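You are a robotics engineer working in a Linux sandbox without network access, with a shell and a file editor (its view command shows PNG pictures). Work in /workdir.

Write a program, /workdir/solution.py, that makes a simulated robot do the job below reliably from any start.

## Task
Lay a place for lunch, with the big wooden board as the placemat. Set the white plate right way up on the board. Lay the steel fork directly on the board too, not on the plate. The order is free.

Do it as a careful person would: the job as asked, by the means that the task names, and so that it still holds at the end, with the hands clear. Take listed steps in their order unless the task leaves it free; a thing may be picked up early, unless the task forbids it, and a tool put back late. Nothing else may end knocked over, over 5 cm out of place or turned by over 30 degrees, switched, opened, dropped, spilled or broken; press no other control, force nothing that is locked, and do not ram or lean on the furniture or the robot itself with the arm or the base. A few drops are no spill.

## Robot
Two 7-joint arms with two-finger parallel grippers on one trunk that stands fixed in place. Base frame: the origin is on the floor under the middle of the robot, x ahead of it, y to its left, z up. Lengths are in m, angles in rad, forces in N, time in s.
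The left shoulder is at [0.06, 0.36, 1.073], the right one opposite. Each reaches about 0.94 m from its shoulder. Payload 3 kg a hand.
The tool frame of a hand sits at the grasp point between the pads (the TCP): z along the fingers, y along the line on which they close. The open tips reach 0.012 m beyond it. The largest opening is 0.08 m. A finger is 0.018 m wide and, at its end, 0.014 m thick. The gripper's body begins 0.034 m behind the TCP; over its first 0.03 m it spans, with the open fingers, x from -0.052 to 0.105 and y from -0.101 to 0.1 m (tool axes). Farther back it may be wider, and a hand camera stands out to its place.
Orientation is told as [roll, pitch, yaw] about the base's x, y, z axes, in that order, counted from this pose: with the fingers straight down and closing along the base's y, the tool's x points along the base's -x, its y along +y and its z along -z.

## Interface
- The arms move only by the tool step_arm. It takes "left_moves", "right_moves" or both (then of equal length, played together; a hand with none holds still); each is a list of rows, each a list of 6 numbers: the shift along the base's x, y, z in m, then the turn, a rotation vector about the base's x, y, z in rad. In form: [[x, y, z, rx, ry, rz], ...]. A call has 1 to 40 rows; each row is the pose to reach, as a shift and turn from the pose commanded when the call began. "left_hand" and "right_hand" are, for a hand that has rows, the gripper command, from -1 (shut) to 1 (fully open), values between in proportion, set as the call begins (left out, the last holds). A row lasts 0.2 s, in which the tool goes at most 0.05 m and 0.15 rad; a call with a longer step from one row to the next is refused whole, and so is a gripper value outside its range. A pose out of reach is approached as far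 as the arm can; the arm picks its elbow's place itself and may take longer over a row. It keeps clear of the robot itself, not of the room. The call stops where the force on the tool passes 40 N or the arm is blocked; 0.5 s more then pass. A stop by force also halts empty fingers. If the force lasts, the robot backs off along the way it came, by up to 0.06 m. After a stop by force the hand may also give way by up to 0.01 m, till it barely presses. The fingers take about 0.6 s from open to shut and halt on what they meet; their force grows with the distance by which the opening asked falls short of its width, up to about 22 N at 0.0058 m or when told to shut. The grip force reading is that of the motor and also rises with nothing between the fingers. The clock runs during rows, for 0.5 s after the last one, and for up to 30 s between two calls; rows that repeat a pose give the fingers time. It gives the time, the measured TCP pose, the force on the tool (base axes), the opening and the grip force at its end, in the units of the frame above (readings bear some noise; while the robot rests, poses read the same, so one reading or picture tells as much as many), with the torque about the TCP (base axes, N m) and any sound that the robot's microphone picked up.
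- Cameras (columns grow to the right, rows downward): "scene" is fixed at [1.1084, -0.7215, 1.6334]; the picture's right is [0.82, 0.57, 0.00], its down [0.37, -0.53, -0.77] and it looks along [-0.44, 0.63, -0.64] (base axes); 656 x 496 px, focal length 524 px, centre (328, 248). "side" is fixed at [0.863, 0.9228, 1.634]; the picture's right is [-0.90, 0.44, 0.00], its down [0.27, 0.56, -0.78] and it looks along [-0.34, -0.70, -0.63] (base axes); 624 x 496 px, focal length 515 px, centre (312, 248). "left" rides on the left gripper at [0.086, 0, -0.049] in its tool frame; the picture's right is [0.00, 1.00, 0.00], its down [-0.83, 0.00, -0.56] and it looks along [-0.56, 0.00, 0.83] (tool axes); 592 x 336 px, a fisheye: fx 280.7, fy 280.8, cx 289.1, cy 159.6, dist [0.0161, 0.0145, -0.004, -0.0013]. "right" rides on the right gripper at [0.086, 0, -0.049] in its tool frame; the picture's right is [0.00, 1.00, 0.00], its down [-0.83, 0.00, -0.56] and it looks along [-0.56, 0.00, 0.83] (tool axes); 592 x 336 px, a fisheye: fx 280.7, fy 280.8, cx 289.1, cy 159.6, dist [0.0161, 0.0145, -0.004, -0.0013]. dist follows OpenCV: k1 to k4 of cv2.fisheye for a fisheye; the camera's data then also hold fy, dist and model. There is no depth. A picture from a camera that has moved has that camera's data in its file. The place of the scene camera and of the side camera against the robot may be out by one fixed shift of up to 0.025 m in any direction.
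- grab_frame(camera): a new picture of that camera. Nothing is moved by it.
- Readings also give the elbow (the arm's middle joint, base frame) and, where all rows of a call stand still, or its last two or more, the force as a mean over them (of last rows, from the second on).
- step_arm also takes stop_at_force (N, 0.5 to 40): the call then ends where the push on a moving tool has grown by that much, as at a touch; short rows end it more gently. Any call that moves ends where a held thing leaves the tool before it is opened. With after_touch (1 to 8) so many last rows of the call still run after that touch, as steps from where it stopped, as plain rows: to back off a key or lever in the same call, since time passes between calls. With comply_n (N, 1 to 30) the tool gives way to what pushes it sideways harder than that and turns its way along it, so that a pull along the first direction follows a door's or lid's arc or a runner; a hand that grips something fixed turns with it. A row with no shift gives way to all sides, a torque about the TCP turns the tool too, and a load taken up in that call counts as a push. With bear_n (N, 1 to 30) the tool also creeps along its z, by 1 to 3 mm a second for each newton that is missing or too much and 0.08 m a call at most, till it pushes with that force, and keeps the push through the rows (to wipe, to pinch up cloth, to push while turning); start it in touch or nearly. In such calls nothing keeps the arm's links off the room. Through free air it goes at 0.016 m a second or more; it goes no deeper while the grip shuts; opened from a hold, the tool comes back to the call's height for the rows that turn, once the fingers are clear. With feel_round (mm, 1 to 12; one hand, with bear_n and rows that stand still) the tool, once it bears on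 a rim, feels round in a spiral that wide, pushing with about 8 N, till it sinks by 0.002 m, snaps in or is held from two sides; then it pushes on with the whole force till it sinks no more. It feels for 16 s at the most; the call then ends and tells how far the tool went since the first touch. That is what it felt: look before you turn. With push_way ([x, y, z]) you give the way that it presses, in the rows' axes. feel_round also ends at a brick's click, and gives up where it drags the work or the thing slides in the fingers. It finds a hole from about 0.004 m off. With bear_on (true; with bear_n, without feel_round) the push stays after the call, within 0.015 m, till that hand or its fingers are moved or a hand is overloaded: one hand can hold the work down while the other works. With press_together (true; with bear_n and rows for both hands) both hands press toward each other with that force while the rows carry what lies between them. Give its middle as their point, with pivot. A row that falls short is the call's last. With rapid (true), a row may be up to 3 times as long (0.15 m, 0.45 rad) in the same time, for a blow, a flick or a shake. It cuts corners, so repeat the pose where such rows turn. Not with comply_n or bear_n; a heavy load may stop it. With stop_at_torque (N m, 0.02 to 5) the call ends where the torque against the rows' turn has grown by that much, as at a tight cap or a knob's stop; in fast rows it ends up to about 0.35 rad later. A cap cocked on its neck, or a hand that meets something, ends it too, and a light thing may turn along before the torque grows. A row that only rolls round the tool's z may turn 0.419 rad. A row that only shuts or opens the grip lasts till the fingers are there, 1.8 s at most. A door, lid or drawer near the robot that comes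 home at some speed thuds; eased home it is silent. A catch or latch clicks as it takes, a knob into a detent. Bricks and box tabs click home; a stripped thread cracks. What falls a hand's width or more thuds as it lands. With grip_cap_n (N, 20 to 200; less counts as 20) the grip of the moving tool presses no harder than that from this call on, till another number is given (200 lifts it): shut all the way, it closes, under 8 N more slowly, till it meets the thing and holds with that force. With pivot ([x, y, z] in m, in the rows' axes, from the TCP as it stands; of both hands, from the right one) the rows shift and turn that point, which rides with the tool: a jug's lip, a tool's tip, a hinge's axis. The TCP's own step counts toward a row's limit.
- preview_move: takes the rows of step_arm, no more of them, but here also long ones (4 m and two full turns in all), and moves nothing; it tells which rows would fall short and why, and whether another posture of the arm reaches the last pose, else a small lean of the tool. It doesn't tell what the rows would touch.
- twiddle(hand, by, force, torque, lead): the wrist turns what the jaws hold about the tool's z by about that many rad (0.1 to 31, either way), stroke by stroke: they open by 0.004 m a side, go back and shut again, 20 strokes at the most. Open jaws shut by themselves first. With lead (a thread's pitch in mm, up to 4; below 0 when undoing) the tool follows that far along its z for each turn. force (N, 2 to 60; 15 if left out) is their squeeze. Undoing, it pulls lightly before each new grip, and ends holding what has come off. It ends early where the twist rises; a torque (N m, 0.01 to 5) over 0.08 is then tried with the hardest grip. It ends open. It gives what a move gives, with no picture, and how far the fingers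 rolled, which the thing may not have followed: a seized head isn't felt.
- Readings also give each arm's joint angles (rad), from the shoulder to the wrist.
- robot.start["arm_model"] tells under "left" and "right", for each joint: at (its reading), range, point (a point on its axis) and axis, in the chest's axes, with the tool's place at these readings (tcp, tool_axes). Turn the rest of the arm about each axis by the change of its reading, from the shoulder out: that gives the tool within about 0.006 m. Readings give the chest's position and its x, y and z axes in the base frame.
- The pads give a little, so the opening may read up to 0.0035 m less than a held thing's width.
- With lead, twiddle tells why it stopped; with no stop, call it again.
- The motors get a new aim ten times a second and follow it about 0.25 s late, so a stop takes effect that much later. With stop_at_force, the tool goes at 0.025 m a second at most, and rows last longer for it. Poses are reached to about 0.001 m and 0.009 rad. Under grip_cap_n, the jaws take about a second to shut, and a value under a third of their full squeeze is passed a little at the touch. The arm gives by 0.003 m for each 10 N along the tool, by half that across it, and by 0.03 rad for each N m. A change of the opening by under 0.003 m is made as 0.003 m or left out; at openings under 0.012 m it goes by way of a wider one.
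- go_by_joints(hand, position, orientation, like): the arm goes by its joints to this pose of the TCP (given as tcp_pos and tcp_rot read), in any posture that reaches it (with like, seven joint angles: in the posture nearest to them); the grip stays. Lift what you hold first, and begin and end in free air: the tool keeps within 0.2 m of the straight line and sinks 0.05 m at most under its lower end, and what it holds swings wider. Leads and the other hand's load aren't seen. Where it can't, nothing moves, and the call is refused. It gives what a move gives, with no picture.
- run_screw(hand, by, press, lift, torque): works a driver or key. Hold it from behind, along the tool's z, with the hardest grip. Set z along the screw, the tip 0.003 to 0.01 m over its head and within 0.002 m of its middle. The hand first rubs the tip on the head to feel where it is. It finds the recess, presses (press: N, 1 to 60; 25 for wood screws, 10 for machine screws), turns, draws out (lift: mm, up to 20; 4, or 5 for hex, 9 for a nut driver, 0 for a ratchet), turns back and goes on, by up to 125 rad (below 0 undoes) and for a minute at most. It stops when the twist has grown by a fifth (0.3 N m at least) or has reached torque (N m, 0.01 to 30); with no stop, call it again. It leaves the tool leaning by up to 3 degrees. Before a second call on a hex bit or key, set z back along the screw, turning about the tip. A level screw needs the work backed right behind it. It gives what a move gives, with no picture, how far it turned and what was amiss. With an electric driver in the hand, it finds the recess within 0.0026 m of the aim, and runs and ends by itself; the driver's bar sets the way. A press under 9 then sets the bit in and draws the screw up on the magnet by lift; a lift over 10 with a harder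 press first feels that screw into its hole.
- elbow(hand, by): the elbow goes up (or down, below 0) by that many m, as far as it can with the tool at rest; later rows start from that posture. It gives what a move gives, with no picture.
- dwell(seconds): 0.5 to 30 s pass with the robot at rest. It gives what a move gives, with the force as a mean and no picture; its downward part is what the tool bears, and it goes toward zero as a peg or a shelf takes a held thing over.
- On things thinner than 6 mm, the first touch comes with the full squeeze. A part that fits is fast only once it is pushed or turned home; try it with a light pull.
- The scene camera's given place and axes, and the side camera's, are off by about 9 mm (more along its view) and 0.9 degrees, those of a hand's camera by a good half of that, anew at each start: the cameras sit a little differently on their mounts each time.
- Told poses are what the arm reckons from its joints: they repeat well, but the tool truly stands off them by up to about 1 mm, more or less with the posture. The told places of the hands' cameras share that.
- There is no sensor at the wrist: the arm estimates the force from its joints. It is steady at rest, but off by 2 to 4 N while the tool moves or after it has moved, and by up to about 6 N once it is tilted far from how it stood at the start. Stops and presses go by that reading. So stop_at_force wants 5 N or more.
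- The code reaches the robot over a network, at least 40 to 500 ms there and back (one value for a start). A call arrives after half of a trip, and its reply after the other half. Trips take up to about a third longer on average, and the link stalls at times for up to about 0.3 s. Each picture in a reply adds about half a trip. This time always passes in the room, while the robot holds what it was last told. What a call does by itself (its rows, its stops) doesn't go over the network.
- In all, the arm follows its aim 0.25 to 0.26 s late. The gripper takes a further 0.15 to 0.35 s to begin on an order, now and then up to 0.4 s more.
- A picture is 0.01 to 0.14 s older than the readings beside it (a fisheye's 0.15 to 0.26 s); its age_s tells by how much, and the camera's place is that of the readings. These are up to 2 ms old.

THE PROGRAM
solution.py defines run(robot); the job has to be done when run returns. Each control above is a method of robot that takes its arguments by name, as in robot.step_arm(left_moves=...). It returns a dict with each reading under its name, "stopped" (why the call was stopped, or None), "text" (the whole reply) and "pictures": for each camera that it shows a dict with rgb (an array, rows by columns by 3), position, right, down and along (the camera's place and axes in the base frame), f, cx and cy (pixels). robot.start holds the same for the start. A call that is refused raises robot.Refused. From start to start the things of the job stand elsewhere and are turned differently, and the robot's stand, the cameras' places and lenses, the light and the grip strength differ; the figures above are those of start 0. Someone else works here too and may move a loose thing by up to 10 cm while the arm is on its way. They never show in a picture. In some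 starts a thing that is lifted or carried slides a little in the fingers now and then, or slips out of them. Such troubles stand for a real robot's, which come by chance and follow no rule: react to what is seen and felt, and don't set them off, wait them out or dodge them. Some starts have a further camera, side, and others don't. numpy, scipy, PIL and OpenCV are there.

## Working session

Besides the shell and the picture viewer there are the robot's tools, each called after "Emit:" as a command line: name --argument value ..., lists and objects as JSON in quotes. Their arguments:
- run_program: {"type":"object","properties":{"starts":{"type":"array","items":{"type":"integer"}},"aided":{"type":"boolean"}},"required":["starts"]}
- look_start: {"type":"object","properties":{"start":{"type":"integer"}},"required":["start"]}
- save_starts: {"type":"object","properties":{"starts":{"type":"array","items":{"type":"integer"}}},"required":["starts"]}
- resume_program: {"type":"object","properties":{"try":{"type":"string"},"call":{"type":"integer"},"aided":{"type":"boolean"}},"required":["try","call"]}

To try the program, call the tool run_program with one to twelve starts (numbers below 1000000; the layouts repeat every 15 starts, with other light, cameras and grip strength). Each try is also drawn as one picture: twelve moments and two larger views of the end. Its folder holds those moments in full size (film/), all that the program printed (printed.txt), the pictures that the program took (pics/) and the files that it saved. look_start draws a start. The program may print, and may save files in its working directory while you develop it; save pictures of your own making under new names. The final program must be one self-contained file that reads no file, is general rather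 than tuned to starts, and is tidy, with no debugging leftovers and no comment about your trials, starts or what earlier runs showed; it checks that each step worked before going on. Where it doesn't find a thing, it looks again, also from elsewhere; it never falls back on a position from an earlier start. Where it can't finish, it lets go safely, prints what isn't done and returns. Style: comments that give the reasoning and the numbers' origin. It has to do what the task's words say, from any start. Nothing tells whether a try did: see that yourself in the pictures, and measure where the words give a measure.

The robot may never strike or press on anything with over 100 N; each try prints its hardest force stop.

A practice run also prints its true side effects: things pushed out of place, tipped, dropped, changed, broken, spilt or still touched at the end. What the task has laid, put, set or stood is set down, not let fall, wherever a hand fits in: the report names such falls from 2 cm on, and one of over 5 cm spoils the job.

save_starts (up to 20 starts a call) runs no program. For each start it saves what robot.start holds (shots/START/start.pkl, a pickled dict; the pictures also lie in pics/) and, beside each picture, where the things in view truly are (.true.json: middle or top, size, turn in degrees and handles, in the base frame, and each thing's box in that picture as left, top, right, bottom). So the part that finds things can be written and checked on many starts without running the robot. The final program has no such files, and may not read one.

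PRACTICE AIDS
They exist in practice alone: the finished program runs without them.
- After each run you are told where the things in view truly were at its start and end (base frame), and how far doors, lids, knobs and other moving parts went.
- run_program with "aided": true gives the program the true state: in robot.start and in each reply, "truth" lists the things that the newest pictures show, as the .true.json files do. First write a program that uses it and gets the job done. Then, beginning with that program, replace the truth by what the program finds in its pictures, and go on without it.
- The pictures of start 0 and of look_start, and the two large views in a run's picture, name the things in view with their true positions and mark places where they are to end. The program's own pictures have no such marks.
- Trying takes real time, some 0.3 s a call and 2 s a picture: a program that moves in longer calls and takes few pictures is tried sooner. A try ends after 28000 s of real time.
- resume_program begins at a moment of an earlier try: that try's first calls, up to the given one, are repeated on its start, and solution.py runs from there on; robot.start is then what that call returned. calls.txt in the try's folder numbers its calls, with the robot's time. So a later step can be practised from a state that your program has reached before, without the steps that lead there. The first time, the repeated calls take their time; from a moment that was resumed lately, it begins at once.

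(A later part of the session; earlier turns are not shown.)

```bash
cd /workdir; wc -l solution.py; cat solution.py | sed -n 1,520p
```

```text
1198 solution.py
"""Lay a place for lunch: the white plate and the steel fork go onto the big wooden board.

The hand cameras are first calibrated on the counter's speckles, and the board is measured. The
plate is pinched at its rim from the side, the fork at its handle from above, and each is lowered
until it touches. Every step is checked by a picture or by the grip's width and, if it failed,
begun again with a fresh look. Lengths are in m, angles in rad, forces in N.
"""
import itertools

import cv2
import numpy as np
from scipy.optimize import least_squares
from scipy.spatial.transform import Rotation

UP = np.array([0.0, 0.0, 1.0])

# The robot, from its description, in the tool's axes.
FINGERS_DOWN = np.diag([-1.0, 1.0, -1.0])
CAMERA_PLACE = np.array([0.086, 0.0, -0.049])
CAMERA_AXES = np.array([[0.0, -0.83, -0.56], [1.0, 0.0, 0.0], [0.0, -0.56, 0.83]])
FULL_OPENING, FINGER_TIP, FINGER_THICK = 0.08, 0.012, 0.014
BODY_X, BODY_Y, BODY_Z = (-0.052, 0.105), 0.1, -0.034
SHOULDER = np.array([0.06, 0.36])  # the left one's x and y in the base frame

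# The things, measured in close pictures.
BOARD_LENGTH, BOARD_DEPTH, BOARD_THICK = 0.455, 0.282, 0.018
PLATE_RADIUS, PLATE_HEIGHT, PLATE_DEPTH = 0.0995, 0.020, 0.014
TIMER_HEIGHT = 0.057
# Along the fork, from its middle towards the tines: its half width, and the height of its top.
FORK_ALONG = np.array([-0.097, -0.055, -0.027, 0.012, 0.022, 0.042, 0.055, 0.075, 0.097])
FORK_HALF = np.array([0.005, 0.0052, 0.004, 0.0026, 0.0035, 0.012, 0.0122, 0.012, 0.011])
FORK_HIGH = np.array([0.003, 0.006, 0.008, 0.010, 0.009, 0.003, 0.003, 0.008, 0.021])


class Trouble(Exception):
    """Something that the program cannot put right."""


# ---------------------------------------------------------------- geometry

def turn(vector):
    return Rotation.from_rotvec(vector).as_matrix()


def unit(v):
    return v / np.linalg.norm(v, axis=-1, keepdims=True)


def heading(angle):
    return np.array([np.cos(angle), np.sin(angle), 0.0])


def wrap(angle):
    return (angle + np.pi) % (2 * np.pi) - np.pi


def hand_axes(twist, lean=(0.0, 0.0, 0.0)):
    """Fingers down, twisted about the vertical, then leant by a level rotation vector."""
    return turn(lean) @ turn(twist * UP) @ FINGERS_DOWN


def finger_tips(opening):
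    """The outer corners of the fingertips, which are 18 mm wide, in the tool's axes."""
    outer = opening / 2 + FINGER_THICK
    return np.array([(x, y, FINGER_TIP) for x in (-0.009, 0.009) for y in (-outer, outer)])


def grid(middle, half_x, half_y, step):
    """A level lattice of points round `middle`; its rows follow each other along x."""
    x, y = (np.arange(-round(half / step), round(half / step) + 1) * step for half in (half_x, half_y))
    return np.asarray(middle) + x[:, None, None] * heading(0) + y[None, :, None] * heading(np.pi / 2)


# ---------------------------------------------------------------- pictures

def blur(image, sigma):
    return cv2.GaussianBlur(image, (0, 0), sigma)


def saturation(rgb):
    return (rgb.max(-1) - rgb.min(-1)) / (rgb.max(-1) + 10)


def lightness(rgb):
    return np.log(rgb.mean(-1) + 25)


def warmth(rgb):
    """Red over blue. Being linear, it keeps a blurred edge of the wood in its place."""
    return (rgb[..., 0] - rgb[..., 2]) / 200


def woodness(rgb):
    """1 on wood, whose red exceeds its blue by over a quarter of their sum; 0 on grey things."""
    return np.clip((rgb[..., 0] - rgb[..., 2]) / (rgb[..., 0] + rgb[..., 2] + 15) / 0.22 - 0.2, 0, 1)


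def paleness(rgb):
    """1 on the counter and the plate, shaded or not; 0 on wood, colours and the dark floor."""
    return np.clip((0.5 - saturation(rgb)) / 0.35, 0, 1) * np.clip((rgb.mean(-1) - 60) / 35, 0, 1)


def edge_field(channels, sigma, faint):
    """Edge directions as doubled angles, so that both polarities count and speckles cancel.
    The two parts have length 1 on a clean edge and fade out where the slope is below `faint`."""
    down, right = np.gradient(np.atleast_3d(channels), axis=(0, 1))
    rr, dd, rd = (cv2.GaussianBlur((a * b).mean(2), (0, 0), sigma[1], sigmaY=sigma[0])
                  for a, b in ((right, right), (down, down), (right, down)))
    return np.float32(np.dstack([rr - dd, 2 * rd]) / (rr + dd + faint ** 2)[..., None])


class View:
    """A hand camera's picture. `mount` is that camera's error on its mount (shift and turn in its
    own axes), shared by all its pictures, so that a better estimate improves them all."""

    def __init__(self, picture, mount, opening):
        self.mount = mount
        self.rgb = np.asarray(picture["rgb"], np.float32)[..., :3]
        self.told_place = np.array(picture["position"], float)
        axes = np.column_stack([picture[key] for key in ("right", "down", "along")])
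        self.told_axes = Rotation.from_matrix(axes).as_matrix()
        self.focal = np.array([picture["f"], picture["fy"]])
        self.centre = np.array([picture["cx"], picture["cy"]])
        self.dist = picture["dist"]
        self.clear = self._unhidden(opening)
        self._balance()

    def _unhidden(self, opening):
        """All but the lens's black corners and the fingers, with room for the mount's error."""
        clear = cv2.erode(np.uint8(self.rgb.max(2) >= 4), np.ones((9, 9)))
        outline = [(-0.004, 0.017), (0.019, 0.017), (0.021, -0.004), (0.034, -0.018),
                   (0.034, -0.045), (0.004, -0.045), (-0.004, -0.012)]
        for side in (-1, 1):
            finger = [(x, side * (opening / 2 + y), z) for x in (-0.014, 0.014) for y, z in outline]
            pixels = self._pixels((np.array(finger) - CAMERA_PLACE) @ CAMERA_AXES)
            cv2.fillConvexPoly(clear, cv2.convexHull(pixels.astype(np.int32)), 0)
        return clear

    def _balance(self):
        """Take cast and exposure out: the palest unclipped pixels are counter or plate, and
        are made a grey of 200."""
        pixels = self.rgb[self.clear > 0][::7]
        pixels = pixels[pixels.max(1) < np.percentile(pixels.max(1), 99.5) - 6]
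        if len(pixels) > 100:
            white = np.median(pixels[pixels.min(1) >= np.percentile(pixels.min(1), 85)], 0) + 1
            self.rgb = self.rgb * np.float32(200 / white)

    def _bend(self, angle):
        k, square = self.dist, angle * angle
        return angle * (1 + square * (k[0] + square * (k[1] + square * (k[2] + square * k[3]))))

    def _pixels(self, local):
        off = np.hypot(local[..., :1], local[..., 1:2]) + 1e-12
        angle = np.minimum(np.arctan2(off, local[..., 2:]), 1.5)
        return self.centre + self.focal * local[..., :2] * (self._bend(angle) / off)

    @property
    def place(self):
        return self.told_place + self.told_axes @ self.mount[:3]

    @property
    def axes(self):
        return self.told_axes @ turn(self.mount[3:])

    def project(self, points):
        return self._pixels((points - self.place) @ self.axes)

    def cast(self, pixels, z):
        """Where the rays through these pixels meet the level plane at height z."""
        flat = (pixels - self.centre) / self.focal
        angle = bent = np.linalg.norm(flat, axis=-1, keepdims=True) + 1e-12
        for _ in range(5):
            angle = angle + bent - self._bend(angle)
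        rays = np.concatenate([flat * np.sin(angle) / bent, np.cos(angle)], -1) @ self.axes.T
        return self.place + rays * (z - self.place[2]) / rays[..., 2:]

    def at_pixels(self, pixels):
        """The colours at a 2-D array of pixels, and which of them show the room."""
        pixels = np.float32(pixels)
        colours = cv2.remap(self.rgb, pixels, None, cv2.INTER_LINEAR, None, cv2.BORDER_REPLICATE)
        return colours, cv2.remap(self.clear, pixels, None, cv2.INTER_NEAREST) > 0

    def sample(self, points, steep=0.4):
        """The same at points of the room. Flat rays smear what they show, so they don't count."""
        colours, seen = self.at_pixels(self.project(points))
        return colours, seen & (unit(self.place - points)[..., 2] > steep)


def fit_outline(views, outline, channel, contrast, start, spread, reaches):
    """Move the parameters from `start` till `outline(parameters, view)`, a dense chain of points,
    lies on the edges that `channel` shows within ever fewer pixels. Returns the parameters and
    the share of those edges that the chain meets; chance alone gives about half."""
    x = start = np.array(start, float)
    for reach in reaches:
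        offsets = np.arange(-reach - 1, reach + 1.1, 0.5)
        found = []
        for view in views:
            chain = view.project(outline(x, view))
            normals = unit(np.gradient(chain, axis=0)[:, ::-1] * [1, -1] + 1e-9)
            rgb, seen = view.at_pixels(chain[:, None] + offsets[:, None] * normals[:, None])
            # Averaging along the chain keeps the outline and wipes out the counter's speckles.
            strips = cv2.GaussianBlur(channel(rgb), (0, 0), 1.0, sigmaY=3.0)
            slope = np.abs(strips[:, 4:] - strips[:, :-4])
            edge = chain + offsets[2:-2][slope.argmax(1), None] * normals
            seen = seen.all(1) & (slope.max(1) > contrast)
            found.append((view, edge[seen], normals[seen], seen))

        def misses(x):
            return np.concatenate([((view.project(outline(x, view)[seen]) - edge) * normals).sum(1)
                                   for view, edge, normals, seen in found])

        if len(misses(x)) < 40:
            return x, 0.0
        for tolerance in (reach, reach / 2, reach / 4):
            weight = 1 / (1 + (misses(x) / max(tolerance, 0.8)) ** 2)
            x = least_squares(lambda x: np.r_[misses(x) * weight / 3, (x - start) / spread], x,
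                              x_scale=spread).x
    return x, float(np.mean(np.abs(misses(x)) < 1.3))


# ---------------------------------------------------------------- calibration

def match_speckles(a, b, z, reach):
    """Pixels of two views that show the same spots of the counter, whose height is about z."""
    step, half = 0.0012, 14
    points = grid((a.cast(a.centre, z) + b.cast(b.centre, z)) / 2, 0.3, 0.36, step)
    maps, usable = [], True
    for view in (a, b):
        rgb, seen = view.sample(points, 0.45)
        grey = rgb.mean(2)
        maps.append(blur(grey, 1.0) - blur(grey, 4.0))
        usable = usable & seen & (saturation(rgb) < 0.3) & (grey > 50)
    usable = cv2.erode(np.uint8(usable), np.ones((2 * half + 1,) * 2))
    wide = half + round(reach / step)
    in_a, in_b = [], []
    for i, j in itertools.product(*(range(wide, n - wide, 16) for n in usable.shape)):
        if not usable[i, j]:
            continue
        patch = maps[0][i - half:i + half + 1, j - half:j + half + 1]
        fit = cv2.matchTemplate(maps[1][i - wide:i + wide + 1, j - wide:j + wide + 1], patch,
                                cv2.TM_CCOEFF_NORMED)
        r, c = np.unravel_index(fit.argmax(), fit.shape)
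        if fit[r, c] < 0.6 or min(r, c) < 1 or max(r, c) > len(fit) - 2:
            continue
        lines = np.array([fit[r - 1:r + 2, c], fit[r, c - 1:c + 2]])
        bend = 2 * lines[:, 1] - lines[:, 0] - lines[:, 2]
        if bend.min() < 0.03:  # an edge, which slides along itself
            continue
        shift = np.array([r, c]) + (lines[:, 2] - lines[:, 0]) / (2 * bend) - (wide - half)
        in_a.append(points[i, j])
        in_b.append(points[i, j] + np.r_[shift * step, 0])
    return [(a, b, a.project(np.array(in_a)), b.project(np.array(in_b)))] if len(in_a) >= 8 else []


def fit_mount(matches, mount, z, z_spread=1e-5):
    """Set `mount` so that matched pixels meet on one level plane near z. Returns that plane's
    height and the number of matches that agree. The mount's spreads are its stated errors."""
    if not matches:
        return z, 0
    spread = np.r_[[0.004] * 3, [0.007] * 3, z_spread]

    def misses(x):
        mount[:] = x[:6]
        return np.concatenate([(a.cast(in_a, z + x[6]) - b.cast(in_b, z + x[6]))[:, :2]
                               for a, b, in_a, in_b in matches])

    x = np.r_[mount, 0.0]
    for tolerance in (0.006, 0.003, 0.0015, 0.001, 0.001):
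        weight = 1 / (1 + (misses(x) ** 2).sum(1, keepdims=True) / tolerance ** 2)
        x = least_squares(lambda x: np.r_[(misses(x) * weight).ravel() / 0.003, x / spread], x,
                          x_scale=spread).x
    return z + x[6], int((np.linalg.norm(misses(x), axis=1) < 0.0015).sum())


# ---------------------------------------------------------------- the board

class Board:
    """The middle of the board's top, and the heading of its depth, away from the robot."""

    def __init__(self, middle, yaw, score=0.0):
        self.middle, self.yaw, self.score = np.array(middle, float), wrap(2 * yaw) / 2, score
        self.back, self.left = heading(self.yaw), heading(self.yaw + np.pi / 2)
        self.counter_z = self.middle[2] - BOARD_THICK

    def local(self, points):
        return (points - self.middle) @ np.column_stack([self.back, self.left])

    def inset(self, points):
        """How far inside the board's edge the points lie; negative outside."""
        return (np.array([BOARD_DEPTH, BOARD_LENGTH]) / 2 - np.abs(self.local(points))).min(-1)

    def ground(self, points):
        """The height of the board or the counter under these points."""
        return self.counter_z + BOARD_THICK * np.clip(self.inset(points) / 0.006 + 1, 0, 1)

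    def silhouette(self, view):
        """The edges as this camera sees them: of a side that faces it, the lower one."""
        chains = []
        for k in range(4):
            out, along = heading(self.yaw + k * np.pi / 2), heading(self.yaw + (k + 1) * np.pi / 2)
            across, length = (BOARD_LENGTH, BOARD_DEPTH) if k % 2 else (BOARD_DEPTH, BOARD_LENGTH)
            middle = self.middle + out * across / 2
            middle = middle - UP * BOARD_THICK * ((view.told_place - middle) @ out > 0)
            chains.append(middle + np.outer(np.linspace(-0.48, 0.48, 70) * length, along))
        return np.concatenate(chains)


def fit_board(views, board):
    top = board.middle[2]
    x, share = fit_outline(views, lambda x, view: Board([*x[:2], top], x[2]).silhouette(view), warmth,
                           0.08, [*board.middle[:2], board.yaw], [0.02, 0.02, 0.05], (12, 6, 3))
    return Board([*x[:2], top], x[2], board.score if share > 0.55 else 0.0)


def surfaces(views, points):
    """How wooden and how pale these points look, averaged over the views that show them."""
    total, count = 0.0, 0.0
    for view in views:
        rgb, seen = view.sample(points)
        total, count = total + seen * np.array([woodness(rgb), paleness(rgb)]), count + seen
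    return np.float32(total / np.maximum(count, 1))


def spot_counter_front(views, counter_z):
    """The x of the counter's front edge: the largest step from dark floor to pale top."""
    points = grid([0.6, 0.0, counter_z], 0.25, 0.6, 0.003)
    pale = surfaces(views, points)[1].mean(1)
    return points[3 + np.convolve(pale, [1, 1, 1, 0, -1, -1, -1], "valid").argmax(), 0, 0]


def spot_board(views, counter_z):
    """The board-sized rectangle with most wood just inside and most counter just outside, for a
    score of 2 at most. The cupboards are of the same wood, but have counter along one side only."""
    step = 0.006
    points = grid([0.75, 0.0, counter_z + BOARD_THICK], 0.55, 0.85, step)
    wood, pale = surfaces(views, points)
    found = []
    for yaw in np.radians(np.arange(-90, 90, 3)):
        inset = Board([0, 0, 0], yaw).inset(grid([0, 0, 0], 0.3, 0.3, step))
        inside, outside = (inset > 0) & (inset < 0.04), (inset < 0) & (inset > -0.03)
        score = (cv2.filter2D(wood, -1, inside / inside.sum())
                 + cv2.filter2D(pale - wood, -1, outside / outside.sum()))
        found.append(Board(points[np.unravel_index(score.argmax(), score.shape)], yaw, score.max()))
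    return fit_board(views, max(found, key=lambda board: board.score))


# ---------------------------------------------------------------- the plate

class Plate:
    """The middle of the rim's circle, and the plate's lean as a level rotation vector."""

    def __init__(self, middle, lean=(0.0, 0.0), score=0.0):
        self.middle, self.lean, self.score = np.array(middle, float), np.array(lean, float), score
        self.axes = turn(np.r_[lean, 0.0])

    def rim(self):
        angles = np.linspace(0, 2 * np.pi, 200, endpoint=False)
        ring = PLATE_RADIUS * np.column_stack([np.cos(angles), np.sin(angles), 0 * angles])
        return self.middle + ring @ self.axes.T


def spot_plate(view, board, lean=(0.0, 0.0)):
    """The best plate-sized ring with this lean round a smooth, pale disc, at any likely height.
    A plate scores over 0.5, anything else under 0.2."""
    step, z = 0.002, board.counter_z + 0.05
    points = view.cast(view.centre, z) + grid([0, 0, 0], 0.36, 0.45, step) @ turn([*lean, 0]).T
    rgb, seen = view.sample(points)
    light = lightness(rgb)
    field = edge_field(blur(light, 0.8), (1.3, 1.3), 0.006) * seen[..., None]
    rough = np.abs(blur(light, 1.0) - blur(light, 2.5))
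    pale = (saturation(rgb) < 0.22) & (rgb.mean(2) > 0.45 * np.percentile(rgb.mean(2)[seen], 80))
    plain = np.float32(np.where(seen, pale * np.exp(-(rough / 0.008) ** 2), 0.3))
    found = []
    for height in board.counter_z + np.arange(0.015, 0.125, 0.004):
        # A ring at another height shows in this plane as a ring of another size.
        scale = (view.place[2] - z) / (view.place[2] - height)
        radius = PLATE_RADIUS * scale / step
        r, c = np.mgrid[-int(radius) - 3:int(radius) + 4, -int(radius) - 3:int(radius) + 4]
        ring = np.maximum(1 - np.abs(np.hypot(r, c) - radius) / 1.5, 0)
        disc = np.hypot(r, c) < 0.92 * radius
        edges = sum(cv2.filter2D(field[..., k], -1, ring * wave(2 * np.arctan2(r, c)) / ring.sum())
                    for k, wave in enumerate((np.cos, np.sin)))
        score = edges * cv2.filter2D(plain, -1, disc / disc.sum())
        at = points[np.unravel_index(score.argmax(), score.shape)]
        found.append(Plate(view.place + (at - view.place) / scale, lean, float(score.max())))
    return max(found, key=lambda plate: plate.score)


def fit_plate(views, plate):
    x, share = fit_outline(views, lambda x, view: Plate(x[:3], x[3:]).rim(), lightness, 0.015,
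                           np.r_[plate.middle, plate.lean], [0.02, 0.02, 0.02, 0.15, 0.15], (10, 6, 4, 2.5))
    return Plate(x[:3], x[3:], share)


def measure_plate(views, ring):
    """The ring that the last view shows may run partly along the lip's inner edge, above all if
    the plate leans. So the fit also starts from six rings that look larger by a twentieth."""
    nearer = ring.middle + 0.05 * (views[-1].place - ring.middle)
    starts = [ring] + [Plate(nearer + 0.012 * heading(k * np.pi / 3), ring.lean) for k in range(6)]
    return max((fit_plate(views, start) for start in starts), key=lambda plate: plate.score)


# ---------------------------------------------------------------- the fork

class Fork:
    """The fork's middle, on what it lies on, and the heading of its tines."""

    def __init__(self, middle, yaw, score=0.0):
        self.middle, self.yaw, self.score = np.array(middle, float), wrap(yaw), score

    def at(self, along, across=0.0, height=0.0):
        offsets = np.stack(np.broadcast_arrays(along, across, height), -1)
        return self.middle + offsets @ turn(self.yaw * UP).T


def fork_template():
    """The fork's parts as weights in 1 mm cells: handle, neck, the two shoulders and the two pairs
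    of tines, and last its surroundings; and the direction of its edges there."""
    along, across = np.mgrid[-120:121, -22:23] / 1000
    half = np.interp(along, FORK_ALONG, FORK_HALF)
    beyond = np.abs(across) - half
    edge = np.maximum(1 - np.abs(beyond) / 0.0015, 0)
    shoulder = edge * (along > 0.022) * (along < 0.046)
    tines = (beyond < 0) & (along > 0.058) & (along < 0.095)
    beside = (beyond > 0.005) & (beyond < 0.01) & (np.abs(along) < 0.095)
    parts = [edge * (along > -0.095) * (along < -0.04), edge * (along >= -0.04) * (along < 0.018),
             shoulder * (across > 0), shoulder * (across < 0),
             tines * (across > 0.002), tines * (across < -0.002),
             beside | ((beyond < 0) & (np.abs(along) > 0.102))]
    slant = -2 * np.arctan(np.gradient(half, 0.001, axis=0)) * np.sign(across)
    return ([np.float32(part / part.sum()) for part in parts],
            np.float32(np.dstack([np.cos(slant), np.sin(slant)])))


(*FORK_PARTS, FORK_AROUND), FORK_EDGES = fork_template()


def fit_fork(view, fork, reach, swing, whole=True):
    """The best fit of the fork's outline within `reach` mm along it, 12 mm across it and `swing`
    of its heading. Steel mirrors light and dark alike, so only the edges' directions are used.
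    Unless the `whole` fork has to show, parts outside the picture are left out."""
    along, across = np.mgrid[-120 - reach:121 + reach, -34:35] / 1000
    found = []
    for yaw in fork.yaw + np.arange(-swing, swing + 1e-6, 0.015):
        turned = Fork(fork.middle, yaw)
        rgb, seen = view.sample(turned.at(along, across, np.interp(along, FORK_ALONG, FORK_HIGH)), 0.2)
        # Soft shadows run beside the fork and would pass for tines: only fine detail is kept.
        detail = blur(lightness(rgb), 0.6) - blur(lightness(rgb), 2.0)
        field = edge_field(detail, (1.5, 0.7), 0.02) * seen[..., None]
        shown = seen[reach:len(seen) - reach, 12:-12]
        parts = [part for part in FORK_PARTS if whole or part[shown].sum() > 0.7]
        if not parts:
            return fork
        around, *body = (cv2.matchTemplate(field, FORK_EDGES * part[..., None], cv2.TM_CCORR)
                         for part in [FORK_AROUND] + parts)
        score = (2 * np.mean(body, 0) + np.min(body, 0)) / 3 - np.maximum(around, 0)
        i, j = np.unravel_index(score.argmax(), score.shape)
        found.append(Fork(turned.at((i - reach) / 1000, (j - 12) / 1000), yaw, float(score.max())))
    return max(found, key=lambda fork: fork.score)


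def thin_steel(rgb):
    """Where an edge can be the fork's: inside the counter, or beside grey metal on wood. A median
    over 33 cells wipes the fork out and leaves the borders between surfaces."""
    ground = np.float32(cv2.medianBlur(np.uint8(np.clip(rgb, 0, 255)), 33))
    border = cv2.morphologyEx(np.log(ground + 25), cv2.MORPH_GRADIENT, np.ones((11, 11))).max(2) > 0.25
    vivid = cv2.blur(np.float32(saturation(blur(rgb, 1.5)) > 0.35), (11, 11)) > 0.15
    grey = cv2.dilate(np.uint8(saturation(blur(rgb, 1.0)) < 0.6 * saturation(ground)), np.ones((7, 7)))
    return ~border & np.where(woodness(ground) > 0.5, grey > 0, (paleness(ground) > 0.5) & ~vivid)


def ground_grid(middle, board):
    """A fine lattice on the counter and the board, 0.6 square."""
    points = grid(middle, 0.3, 0.3, 0.00125)
    points[..., 2] = board.ground(points)
    return points


def fork_edges(view, points):
    """The colours, where they are seen, and the edges, at the height of the fork's arch."""
    rgb, seen = view.sample(points + 0.008 * UP)
    return rgb, seen, edge_field(blur(np.log(rgb + 25), 0.7), (1.5, 1.5), 0.012)


def spot_streaks(points, field):
    """Lone streaks of the fork's length among these edges, the clearest first."""
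    points, field = points[::2, ::2], cv2.resize(np.float32(field), None, None, 0.5, 0.5, cv2.INTER_AREA)
    offsets = grid([0, 0, 0], 0.13, 0.13, points[1, 0, 0] - points[0, 0, 0])
    streaks = []
    for yaw in np.radians(np.arange(0, 180, 3)):
        along, across = np.abs(offsets @ heading(yaw)), np.abs(offsets @ heading(yaw + np.pi / 2))
        on = (along < 0.095) & (across < 0.006)
        around = (along < 0.13) & (across < 0.022) & ((along > 0.105) | (across > 0.014))
        score = cv2.filter2D(field @ np.float32([np.cos(2 * yaw), -np.sin(2 * yaw)]), -1,
                             on / on.sum() - around / around.sum(), borderType=cv2.BORDER_CONSTANT)
        for _ in range(2):
            i, j = np.unravel_index(score.argmax(), score.shape)
            streaks.append(Fork(points[i, j], yaw, float(score.max())))
            cv2.circle(score, (int(j), int(i)), 25, -1.0, -1)
    return sorted(streaks, key=lambda streak: -streak.score)


def spot_fork(view, board):
    """The outline's best fit, either way round, on the three clearest streaks. From close by a
    fork that lies flat scores over 0.45, anything else under 0.35."""
    points = ground_grid(view.cast(view.centre, board.counter_z), board)
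    rgb, seen, field = fork_edges(view, points)
    best = []
    for streak in spot_streaks(points, field * (seen & thin_steel(rgb))[..., None]):
        if len(best) < 3 and all(np.linalg.norm(streak.middle - other.middle) > 0.06 for other in best):
            best.append(streak)
    return max((fit_fork(view, Fork(streak.middle, streak.yaw + way), 30, 0.12)
                for streak in best for way in (0, np.pi)), key=lambda fork: fork.score)


def spot_new_streak(befores, afters, points, allowed):
    """The clearest streak that earlier pictures from the same places lack. This finds a fork
    however it lies. Changes broader than 1 cm are shadows, and are left out."""
    total, count = 0.0, 0.0
    for before, after in zip(befores, afters):
```

```bash
cd /workdir; sed -n 520,870p solution.py
```

```text
    for before, after in zip(befores, afters):
        (old, seen_before, _), (new, seen, field) = fork_edges(before, points), fork_edges(after, points)
        change = lightness(new) - lightness(old)
        changed = blur(np.abs(blur(change, 0.8) - blur(change, 6.0)), 1.5) > 0.04
        seen = seen & seen_before & allowed
        total, count = total + field * (seen & changed)[..., None], count + seen[..., None]
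    return spot_streaks(points, total / np.maximum(count, 2))[0]


def spot_timer(views, near, counter_z):
    """Points on the red cap of the kitchen timer, the one tall thing that stands among the cutlery."""
    points = grid([*near[:2], counter_z + TIMER_HEIGHT], 0.25, 0.25, 0.003)
    red = np.zeros(points.shape[:2], bool)
    for view in views:
        # The cap's middle lies some 6 mm under its top. Unlike wood, it has no more green than blue.
        rgb, seen = view.sample(points - 0.006 * UP, 0.55)
        r, g, b = np.moveaxis(blur(rgb, 0.7), -1, 0)
        red |= seen & (r > 1.7 * g + 10) & (g - b < 0.25 * (r - g))
    return points[cv2.morphologyEx(np.uint8(red), cv2.MORPH_OPEN, np.ones((3, 3))) > 0]


# ---------------------------------------------------------------- the arms

# Fingers that lean away from the robot reach farther, by about 0.06 for each 0.2 rad.
OUTWARD_LEANS = (0.0, 0.2, 0.4)


class Arm:
    """One arm with its hand camera. `side` is 1 for the left and -1 for its mirror image."""

    def __init__(self, robot, name):
        self.robot, self.name, self.readings = robot, name, robot.start
        self.side = 1 if name == "left" else -1
        self.mount, self.views, self.matches = np.zeros(6), [], []
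        # With the fingers down, the hand twists over the range of the wrist's last joint.
        self.twist_range = sorted(self.side * np.array(robot.start["arm_model"][name]["range"][-1]))

    @property
    def position(self):
        return np.array(self.readings[f"{self.name}_tcp_pos"], float)

    @property
    def axes(self):
        return Rotation.from_euler("xyz", self.readings[f"{self.name}_tcp_rot"]).as_matrix() @ FINGERS_DOWN

    @property
    def opening(self):
        return self.readings[f"{self.name}_grip_width"]

    @property
    def holds(self):
        """The plate's rim is 4 mm thick and the fork's neck 5 mm wide; shut on air reads 0."""
        return 0.002 < self.opening < 0.027 and self.readings[f"{self.name}_grasp_force"] > 8

    def unwrap(self, twist):
        middle = np.mean(self.twist_range)
        return middle + wrap(twist - middle)

    def nearest_twist(self, twist):
        low, high = self.twist_range
        return np.clip(self.unwrap(twist), low + 0.3, high - 0.3)

    def _angles(self, axes):
        """The twist and the lean that `hand_axes` makes these axes from."""
        way = np.cross(-UP, axes[:, 2])
        lean = way / np.sinc(np.arccos(np.clip(-axes[2, 2], -1, 1)) / np.pi)
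        level = turn(-lean) @ axes @ FINGERS_DOWN
        return np.r_[self.unwrap(np.arctan2(level[1, 0], level[0, 0])), lean]

    def _path(self, position, axes, step):
        """Poses along a straight line, twisting the way that the wrist's range allows."""
        start, end = np.r_[self.position, self._angles(self.axes)], np.r_[position, self._angles(axes)]
        way = end - start
        rows = max(np.linalg.norm(way[:3]) / step, (abs(way[3]) + np.linalg.norm(way[4:])) / 0.13, 1)
        return [(pose[:3], hand_axes(pose[3], pose[4:]))
                for pose in np.linspace(start, end, int(np.ceil(rows)) + 1)[1:]]

    def _rows(self, poses):
        return [np.r_[position - self.position, Rotation.from_matrix(axes @ self.axes.T).as_rotvec()].tolist()
                for position, axes in poses]

    def _step(self, rows, opening=None, **options):
        if opening is not None:
            options[f"{self.name}_hand"] = 2 * opening / FULL_OPENING - 1
        self.readings = self.robot.step_arm(**{f"{self.name}_moves": rows}, **options)
        return self.readings["stopped"] is None

    def move(self, position, axes=None, step=0.04, opening=None, **options):
        """Go straight to this pose; tell whether it was reached."""
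        axes = self.axes if axes is None else axes
        while True:
            # 22 rows turn by less than half a circle. The last is repeated, as the arm lags by a row.
            path = self._path(position, axes, step)
            part = path[:22]
            free = self._step(self._rows(part + part[-1:]), opening, **options)
            there = (np.linalg.norm(self.position - part[-1][0]) < 0.005
                     and np.abs(self.axes - part[-1][1]).max() < 0.06)
            if not (free and there) or len(part) == len(path):
                return free and there

    def grip(self, opening):
        """Six rows cover the gripper's delay of up to 0.75 s and its travel."""
        self._step([[0.0] * 6] * 6, opening)

    def touch_down(self, z, slack=0.005, forces=(6, 9)):
        """Go down to a touch that is due at height z; tell whether it came there. The force
        estimate wanders by 4 N, so the stop is set at 6 N, and an early one is tried again. It aims
        well past the touch, as a leaning hand gives by 1 mm a newton, and only a stop eases the push."""
        for force in forces:
            self.move([*self.position[:2], z - slack - 0.015], step=0.0035, stop_at_force=force)
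            if self.position[2] < z + slack:
                return self.readings["stopped"] is not None and self.position[2] > z - max(slack, 0.01)
        return False

    def rise(self, z, **options):
        if self.position[2] < z:
            self.move([*self.position[:2], z], **options)

    def reaches(self, position, axes):
        """Whether the arm gets there with 12 mm to spare, which keeps its elbow bent by 0.35."""
        spare = 0.012 * unit(np.r_[position[:2] - SHOULDER * [1, self.side], 0.0])
        path = self._path(position + spare, axes, 0.1)
        rows = self._rows(path[::-2][::-1])
        return "every row is in reach" in self.robot.preview_move(**{f"{self.name}_moves": rows})["text"]

    def swing(self, position, axes, joints):
        """Go to this pose in the posture nearest to these joint angles, or else in a straight line."""
        orientation = Rotation.from_matrix(axes @ FINGERS_DOWN).as_euler("xyz")
        try:
            self.readings = self.robot.go_by_joints(hand=self.name, position=[*map(float, position)],
                                                    orientation=[*map(float, orientation)], like=joints)
        except self.robot.Refused:
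            self.move(position, axes)

    def unlock(self):
        """The elbow is straight at a reading of 0.47. Once past that, only a swing bends it again."""
        if self.readings[f"{self.name}_joint angles"][3] < 0.5:
            position, joints = (self.robot.start[f"{self.name}_{key}"] for key in ("tcp_pos", "joint angles"))
            self.swing(np.array(position), FINGERS_DOWN, joints)

    def draw(self, point, twist, *shifts):
        """Set the shut fingers on this point of a thing and slide it along. The pads grip better
        than the thing does on its support, and 6 N leave the board where it is. Going slowly,
        fingers that come down on the board's edge have time to sink onto what lies beside it."""
        tcp = point + FINGER_TIP * UP
        for outwards in OUTWARD_LEANS:
            axes = hand_axes(self.nearest_twist(twist), -outwards * heading(np.pi / 2))
            if self.reaches(tcp + 0.08 * UP, axes):
                break
        self.move(tcp + 0.08 * UP, axes, opening=0.0)
        if self.move(tcp + 0.025 * UP, axes, 0.02) and self.touch_down(tcp[2], 0.012):
            for shift in shifts:
                self._step(np.linspace(0, np.r_[shift, 0, 0, 0], 36).tolist(), bear_n=6)

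    def rest(self):
        self.readings = self.robot.dwell(seconds=0.5)

    def look(self):
        # A fisheye's picture is up to 0.26 s older than its readings: the arm has to be at rest.
        self.rest()
        picture = self.robot.grab_frame(camera=self.name)["pictures"][self.name]
        self.views.append(View(picture, self.mount, self.opening))
        return self.views[-1]

    def look_at(self, point, distance, twist=0.0, pitch=0.0):
        """A picture with `point` in its middle. A `pitch` above 0 makes the camera look more
        steeply down. Where the arm is too short, the fingers lean outwards."""
        self.unlock()
        twist = self.nearest_twist(twist)
        for outwards in OUTWARD_LEANS:
            axes = hand_axes(twist, pitch * heading(twist + np.pi / 2) - outwards * heading(np.pi / 2))
            position = point - axes @ (CAMERA_PLACE + distance * CAMERA_AXES[:, 2])
            if self.reaches(position, axes):
                break
        self.move(position, axes, opening=FULL_OPENING)
        return self.look()


# ---------------------------------------------------------------- the counter

# Where the left camera looks to see its half of the work area, the right one mirrored: the point's
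# x and y, the camera's distance, twist and pitch. The first three differ in twist by about 1 rad,
# which brings out the error of the camera's mount.
LOOKOUTS = [(0.78, 0.18, 0.42, -0.2, 0.1), (0.76, 0.38, 0.34, 1.2, 0.28), (0.76, 0.42, 0.34, -1.2, 0.28),
            (0.80, 0.42, 0.36, 0.0, 0.1), (0.72, 0.58, 0.34, 0.3, 0.2), (0.88, 0.35, 0.36, 0.0, 0.0),
            (0.62, 0.30, 0.34, 0.0, 0.4), (0.72, 0.05, 0.34, -0.8, 0.1)]


class Counter:
    """The work area that both arms share: its height `z`, the x of its `front`, and the board."""

    def __init__(self, robot):
        self.left, self.right = self.arms = Arm(robot, "left"), Arm(robot, "right")
        self.z = 0.9  # a kitchen counter's usual height, until the survey has measured it
        self.front = self.board = None

    def other(self, arm):
        return self.right if arm is self.left else self.left

    def park(self, arm):
        """Before its shoulder and well over the counter, a hand is out of the other's way."""
        position = np.array([0.5, arm.side * 0.42, self.z + 0.3])
        if np.linalg.norm(arm.position - position) > 0.02:
            arm.rise(self.z + 0.18)
            arm.unlock()
            arm.move(position, FINGERS_DOWN, opening=FULL_OPENING)

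    def take_turn(self, arm):
        """Only one hand is over the counter at a time, and it sets off above the things there."""
        self.park(self.other(arm))
        arm.rise(self.z + 0.13)

    def look_out(self, arm, lookout):
        x, y, distance, twist, pitch = lookout
        return arm.look_at(np.array([x, arm.side * y, self.z]), distance, arm.side * twist, pitch)

    def search(self, arm, near):
        """Fresh pictures: of where a thing was last seen, then of the whole work area."""
        near = np.array([np.clip(near[0], 0.5, 0.9), np.clip(near[1], -0.65, 0.65), self.z])
        for twist in (0.0, -0.9):
            self.take_turn(arm)
            yield arm.look_at(near, 0.33, arm.side * twist, 0.15)
        for hand, lookout in itertools.product((arm, self.other(arm)), LOOKOUTS):
            self.take_turn(hand)
            yield self.look_out(hand, lookout)

    def calibrate(self, arm):
        """Look from three sides, and from more if too few speckles could be matched. Returns
        the counter's height as this camera measures it."""
        z = self.z
        for count, lookout in enumerate(LOOKOUTS, 1):
            self.look_out(arm, lookout)
            if count < 3:
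                continue
            for reach in (0.025, 0.006):
                arm.matches = [match for a, b in itertools.combinations(arm.views, 2)
                               for match in match_speckles(a, b, z, reach)]
                z, agreeing = fit_mount(arm.matches, arm.mount, z, 0.02)
            if agreeing >= 60 and len(arm.matches) >= 3:
                break
        self.park(arm)
        return z

    def refine(self, arm):
        """Add the newest picture to the calibration, which then suits the arm's present posture."""
        for earlier in arm.views[:3]:
            arm.matches += match_speckles(arm.views[-1], earlier, self.z, 0.006)
        fit_mount(arm.matches, arm.mount, self.z)

    def set_height(self, z):
        self.z = z
        for arm in self.arms:
            fit_mount(arm.matches, arm.mount, z)

    def feel_height(self):
        """Pictures leave the counter's height open by some 5 mm, as a camera that sits low on its
        mount sees the same as one over a high counter. A light touch on the board settles it."""
        arm = self.left if self.board.middle[1] > 0 else self.right
        tcp = self.board.middle + arm.side * 0.12 * self.board.left - 0.02 * self.board.back + FINGER_TIP * UP
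        self.take_turn(arm)
        arm.move(tcp + 0.08 * UP, FINGERS_DOWN, opening=0.02)
        if arm.move(tcp + 0.025 * UP) and arm.touch_down(tcp[2], 0.014, (9, 12)):
            self.set_height(arm.position[2] - FINGER_TIP - BOARD_THICK)
        arm.rise(self.z + 0.13)

    def survey(self):
        """Calibrate both cameras, and measure the counter and the board."""
        self.set_height(np.mean([self.calibrate(arm) for arm in self.arms]))
        views = self.find_board(self.left.views + self.right.views)
        self.feel_height()
        self.find_board(views)
        self.front = spot_counter_front(views, self.z)

    def find_board(self, views):
        """Measure the board in these pictures and as many new ones as it takes; return them all."""
        for lookout in LOOKOUTS:
            # It takes pictures from several sides to tell the board from the cupboards under it.
            if len(views) >= 6:
                board = spot_board(views, self.z)
                if board.score > 0.9:
                    self.board = board
                    return views
            for arm in self.arms:
                self.take_turn(arm)
                views = views + [self.look_out(arm, lookout)]
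        raise Trouble("the board was not found")

    def board_moved(self, view):
        """Whether 30 square cm show wood round the board's place, beyond the 2 cm that its sides hide;
        or whether half of its back strip, 80 square cm, is pale: more than a sheen or the plate cover."""
        step = 0.005
        points = grid(self.board.middle, 0.25, 0.35, step)
        rgb, seen = view.sample(points)
        inset = self.board.inset(points)
        around = (np.abs(inset + 0.05) < 0.03) & (points[..., 0] > self.front + 0.02)
        back = (inset > 0.005) & (self.board.local(points)[..., 0] > PLATE_RADIUS)
        return ((seen & around & (woodness(rgb) > 0.7)).sum() * step ** 2 > 0.003
                or (seen & back & (paleness(rgb) > 0.7)).sum() * step ** 2 > 0.008)

    def has_room(self, points):
        """Whether these points lie 3 mm before the board and the counter, or over them. Heights get
        the benefit of 3 mm of doubt, since a hand that comes down near its limit feels its way."""
        over_something = (points[:, 0] > self.front - 0.003) | (self.board.inset(points) > -0.003)
        return not np.any(over_something & (points[:, 2] < self.board.ground(points) - 0.003))


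# ---------------------------------------------------------------- the errands

class Errand:
    """Getting one thing onto the board. `seen` is the newest estimate of where it is. A subclass
    tells how it is spotted, inspected, picked, placed and released, and when it is in place."""
    ATTEMPTS = 10

    def __init__(self, counter):
        self.counter, self.laid = counter, False
        self.seen = max((self.spot(arm.views[2], counter.board) for arm in counter.arms),
                        key=lambda thing: thing.score)
        self.arm = counter.left if counter.board.local(self.seen.middle)[1] > 0 else counter.right

    def arm_for(self, guess):
        """What lies to one side of the board goes to the arm on that side."""
        aside = self.counter.board.local(guess.middle)[1]
        return self.arm if abs(aside) < BOARD_LENGTH / 2 else self.counter.arms[int(aside < 0)]

    def find(self):
        """Look closely where the thing should be, and else at whatever a search turns up."""
        views = self.counter.search(self.arm, self.seen.middle)
        guesses = itertools.chain([self.seen], (self.spot(view, self.counter.board) for view in views))
        if not any(guess.score > 0.25 and self.inspect(guess) for guess in guesses):
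            raise Trouble(f"the {self.name} was not found")

    def check(self):
        """Whether a new picture shows the thing in place, on the board as that lies now."""
        self.find()
        if self.counter.board_moved(self.arm.views[-1]):
            self.counter.find_board([])
            self.find()
        return self.in_place()

    def let_go(self):
        """Set down, where it is, whatever the hand still holds."""
        self.arm.rest()
        if self.arm.holds:
            self.arm.move([*self.arm.position[:2], self.counter.z], step=0.0035, stop_at_force=7)
            self.release()

    def see_to(self):
        """Lay the thing till it is in place; tell whether it is. One that fell there is laid anew."""
        try:
            for _ in range(self.ATTEMPTS):
                if self.check() and self.laid:
```

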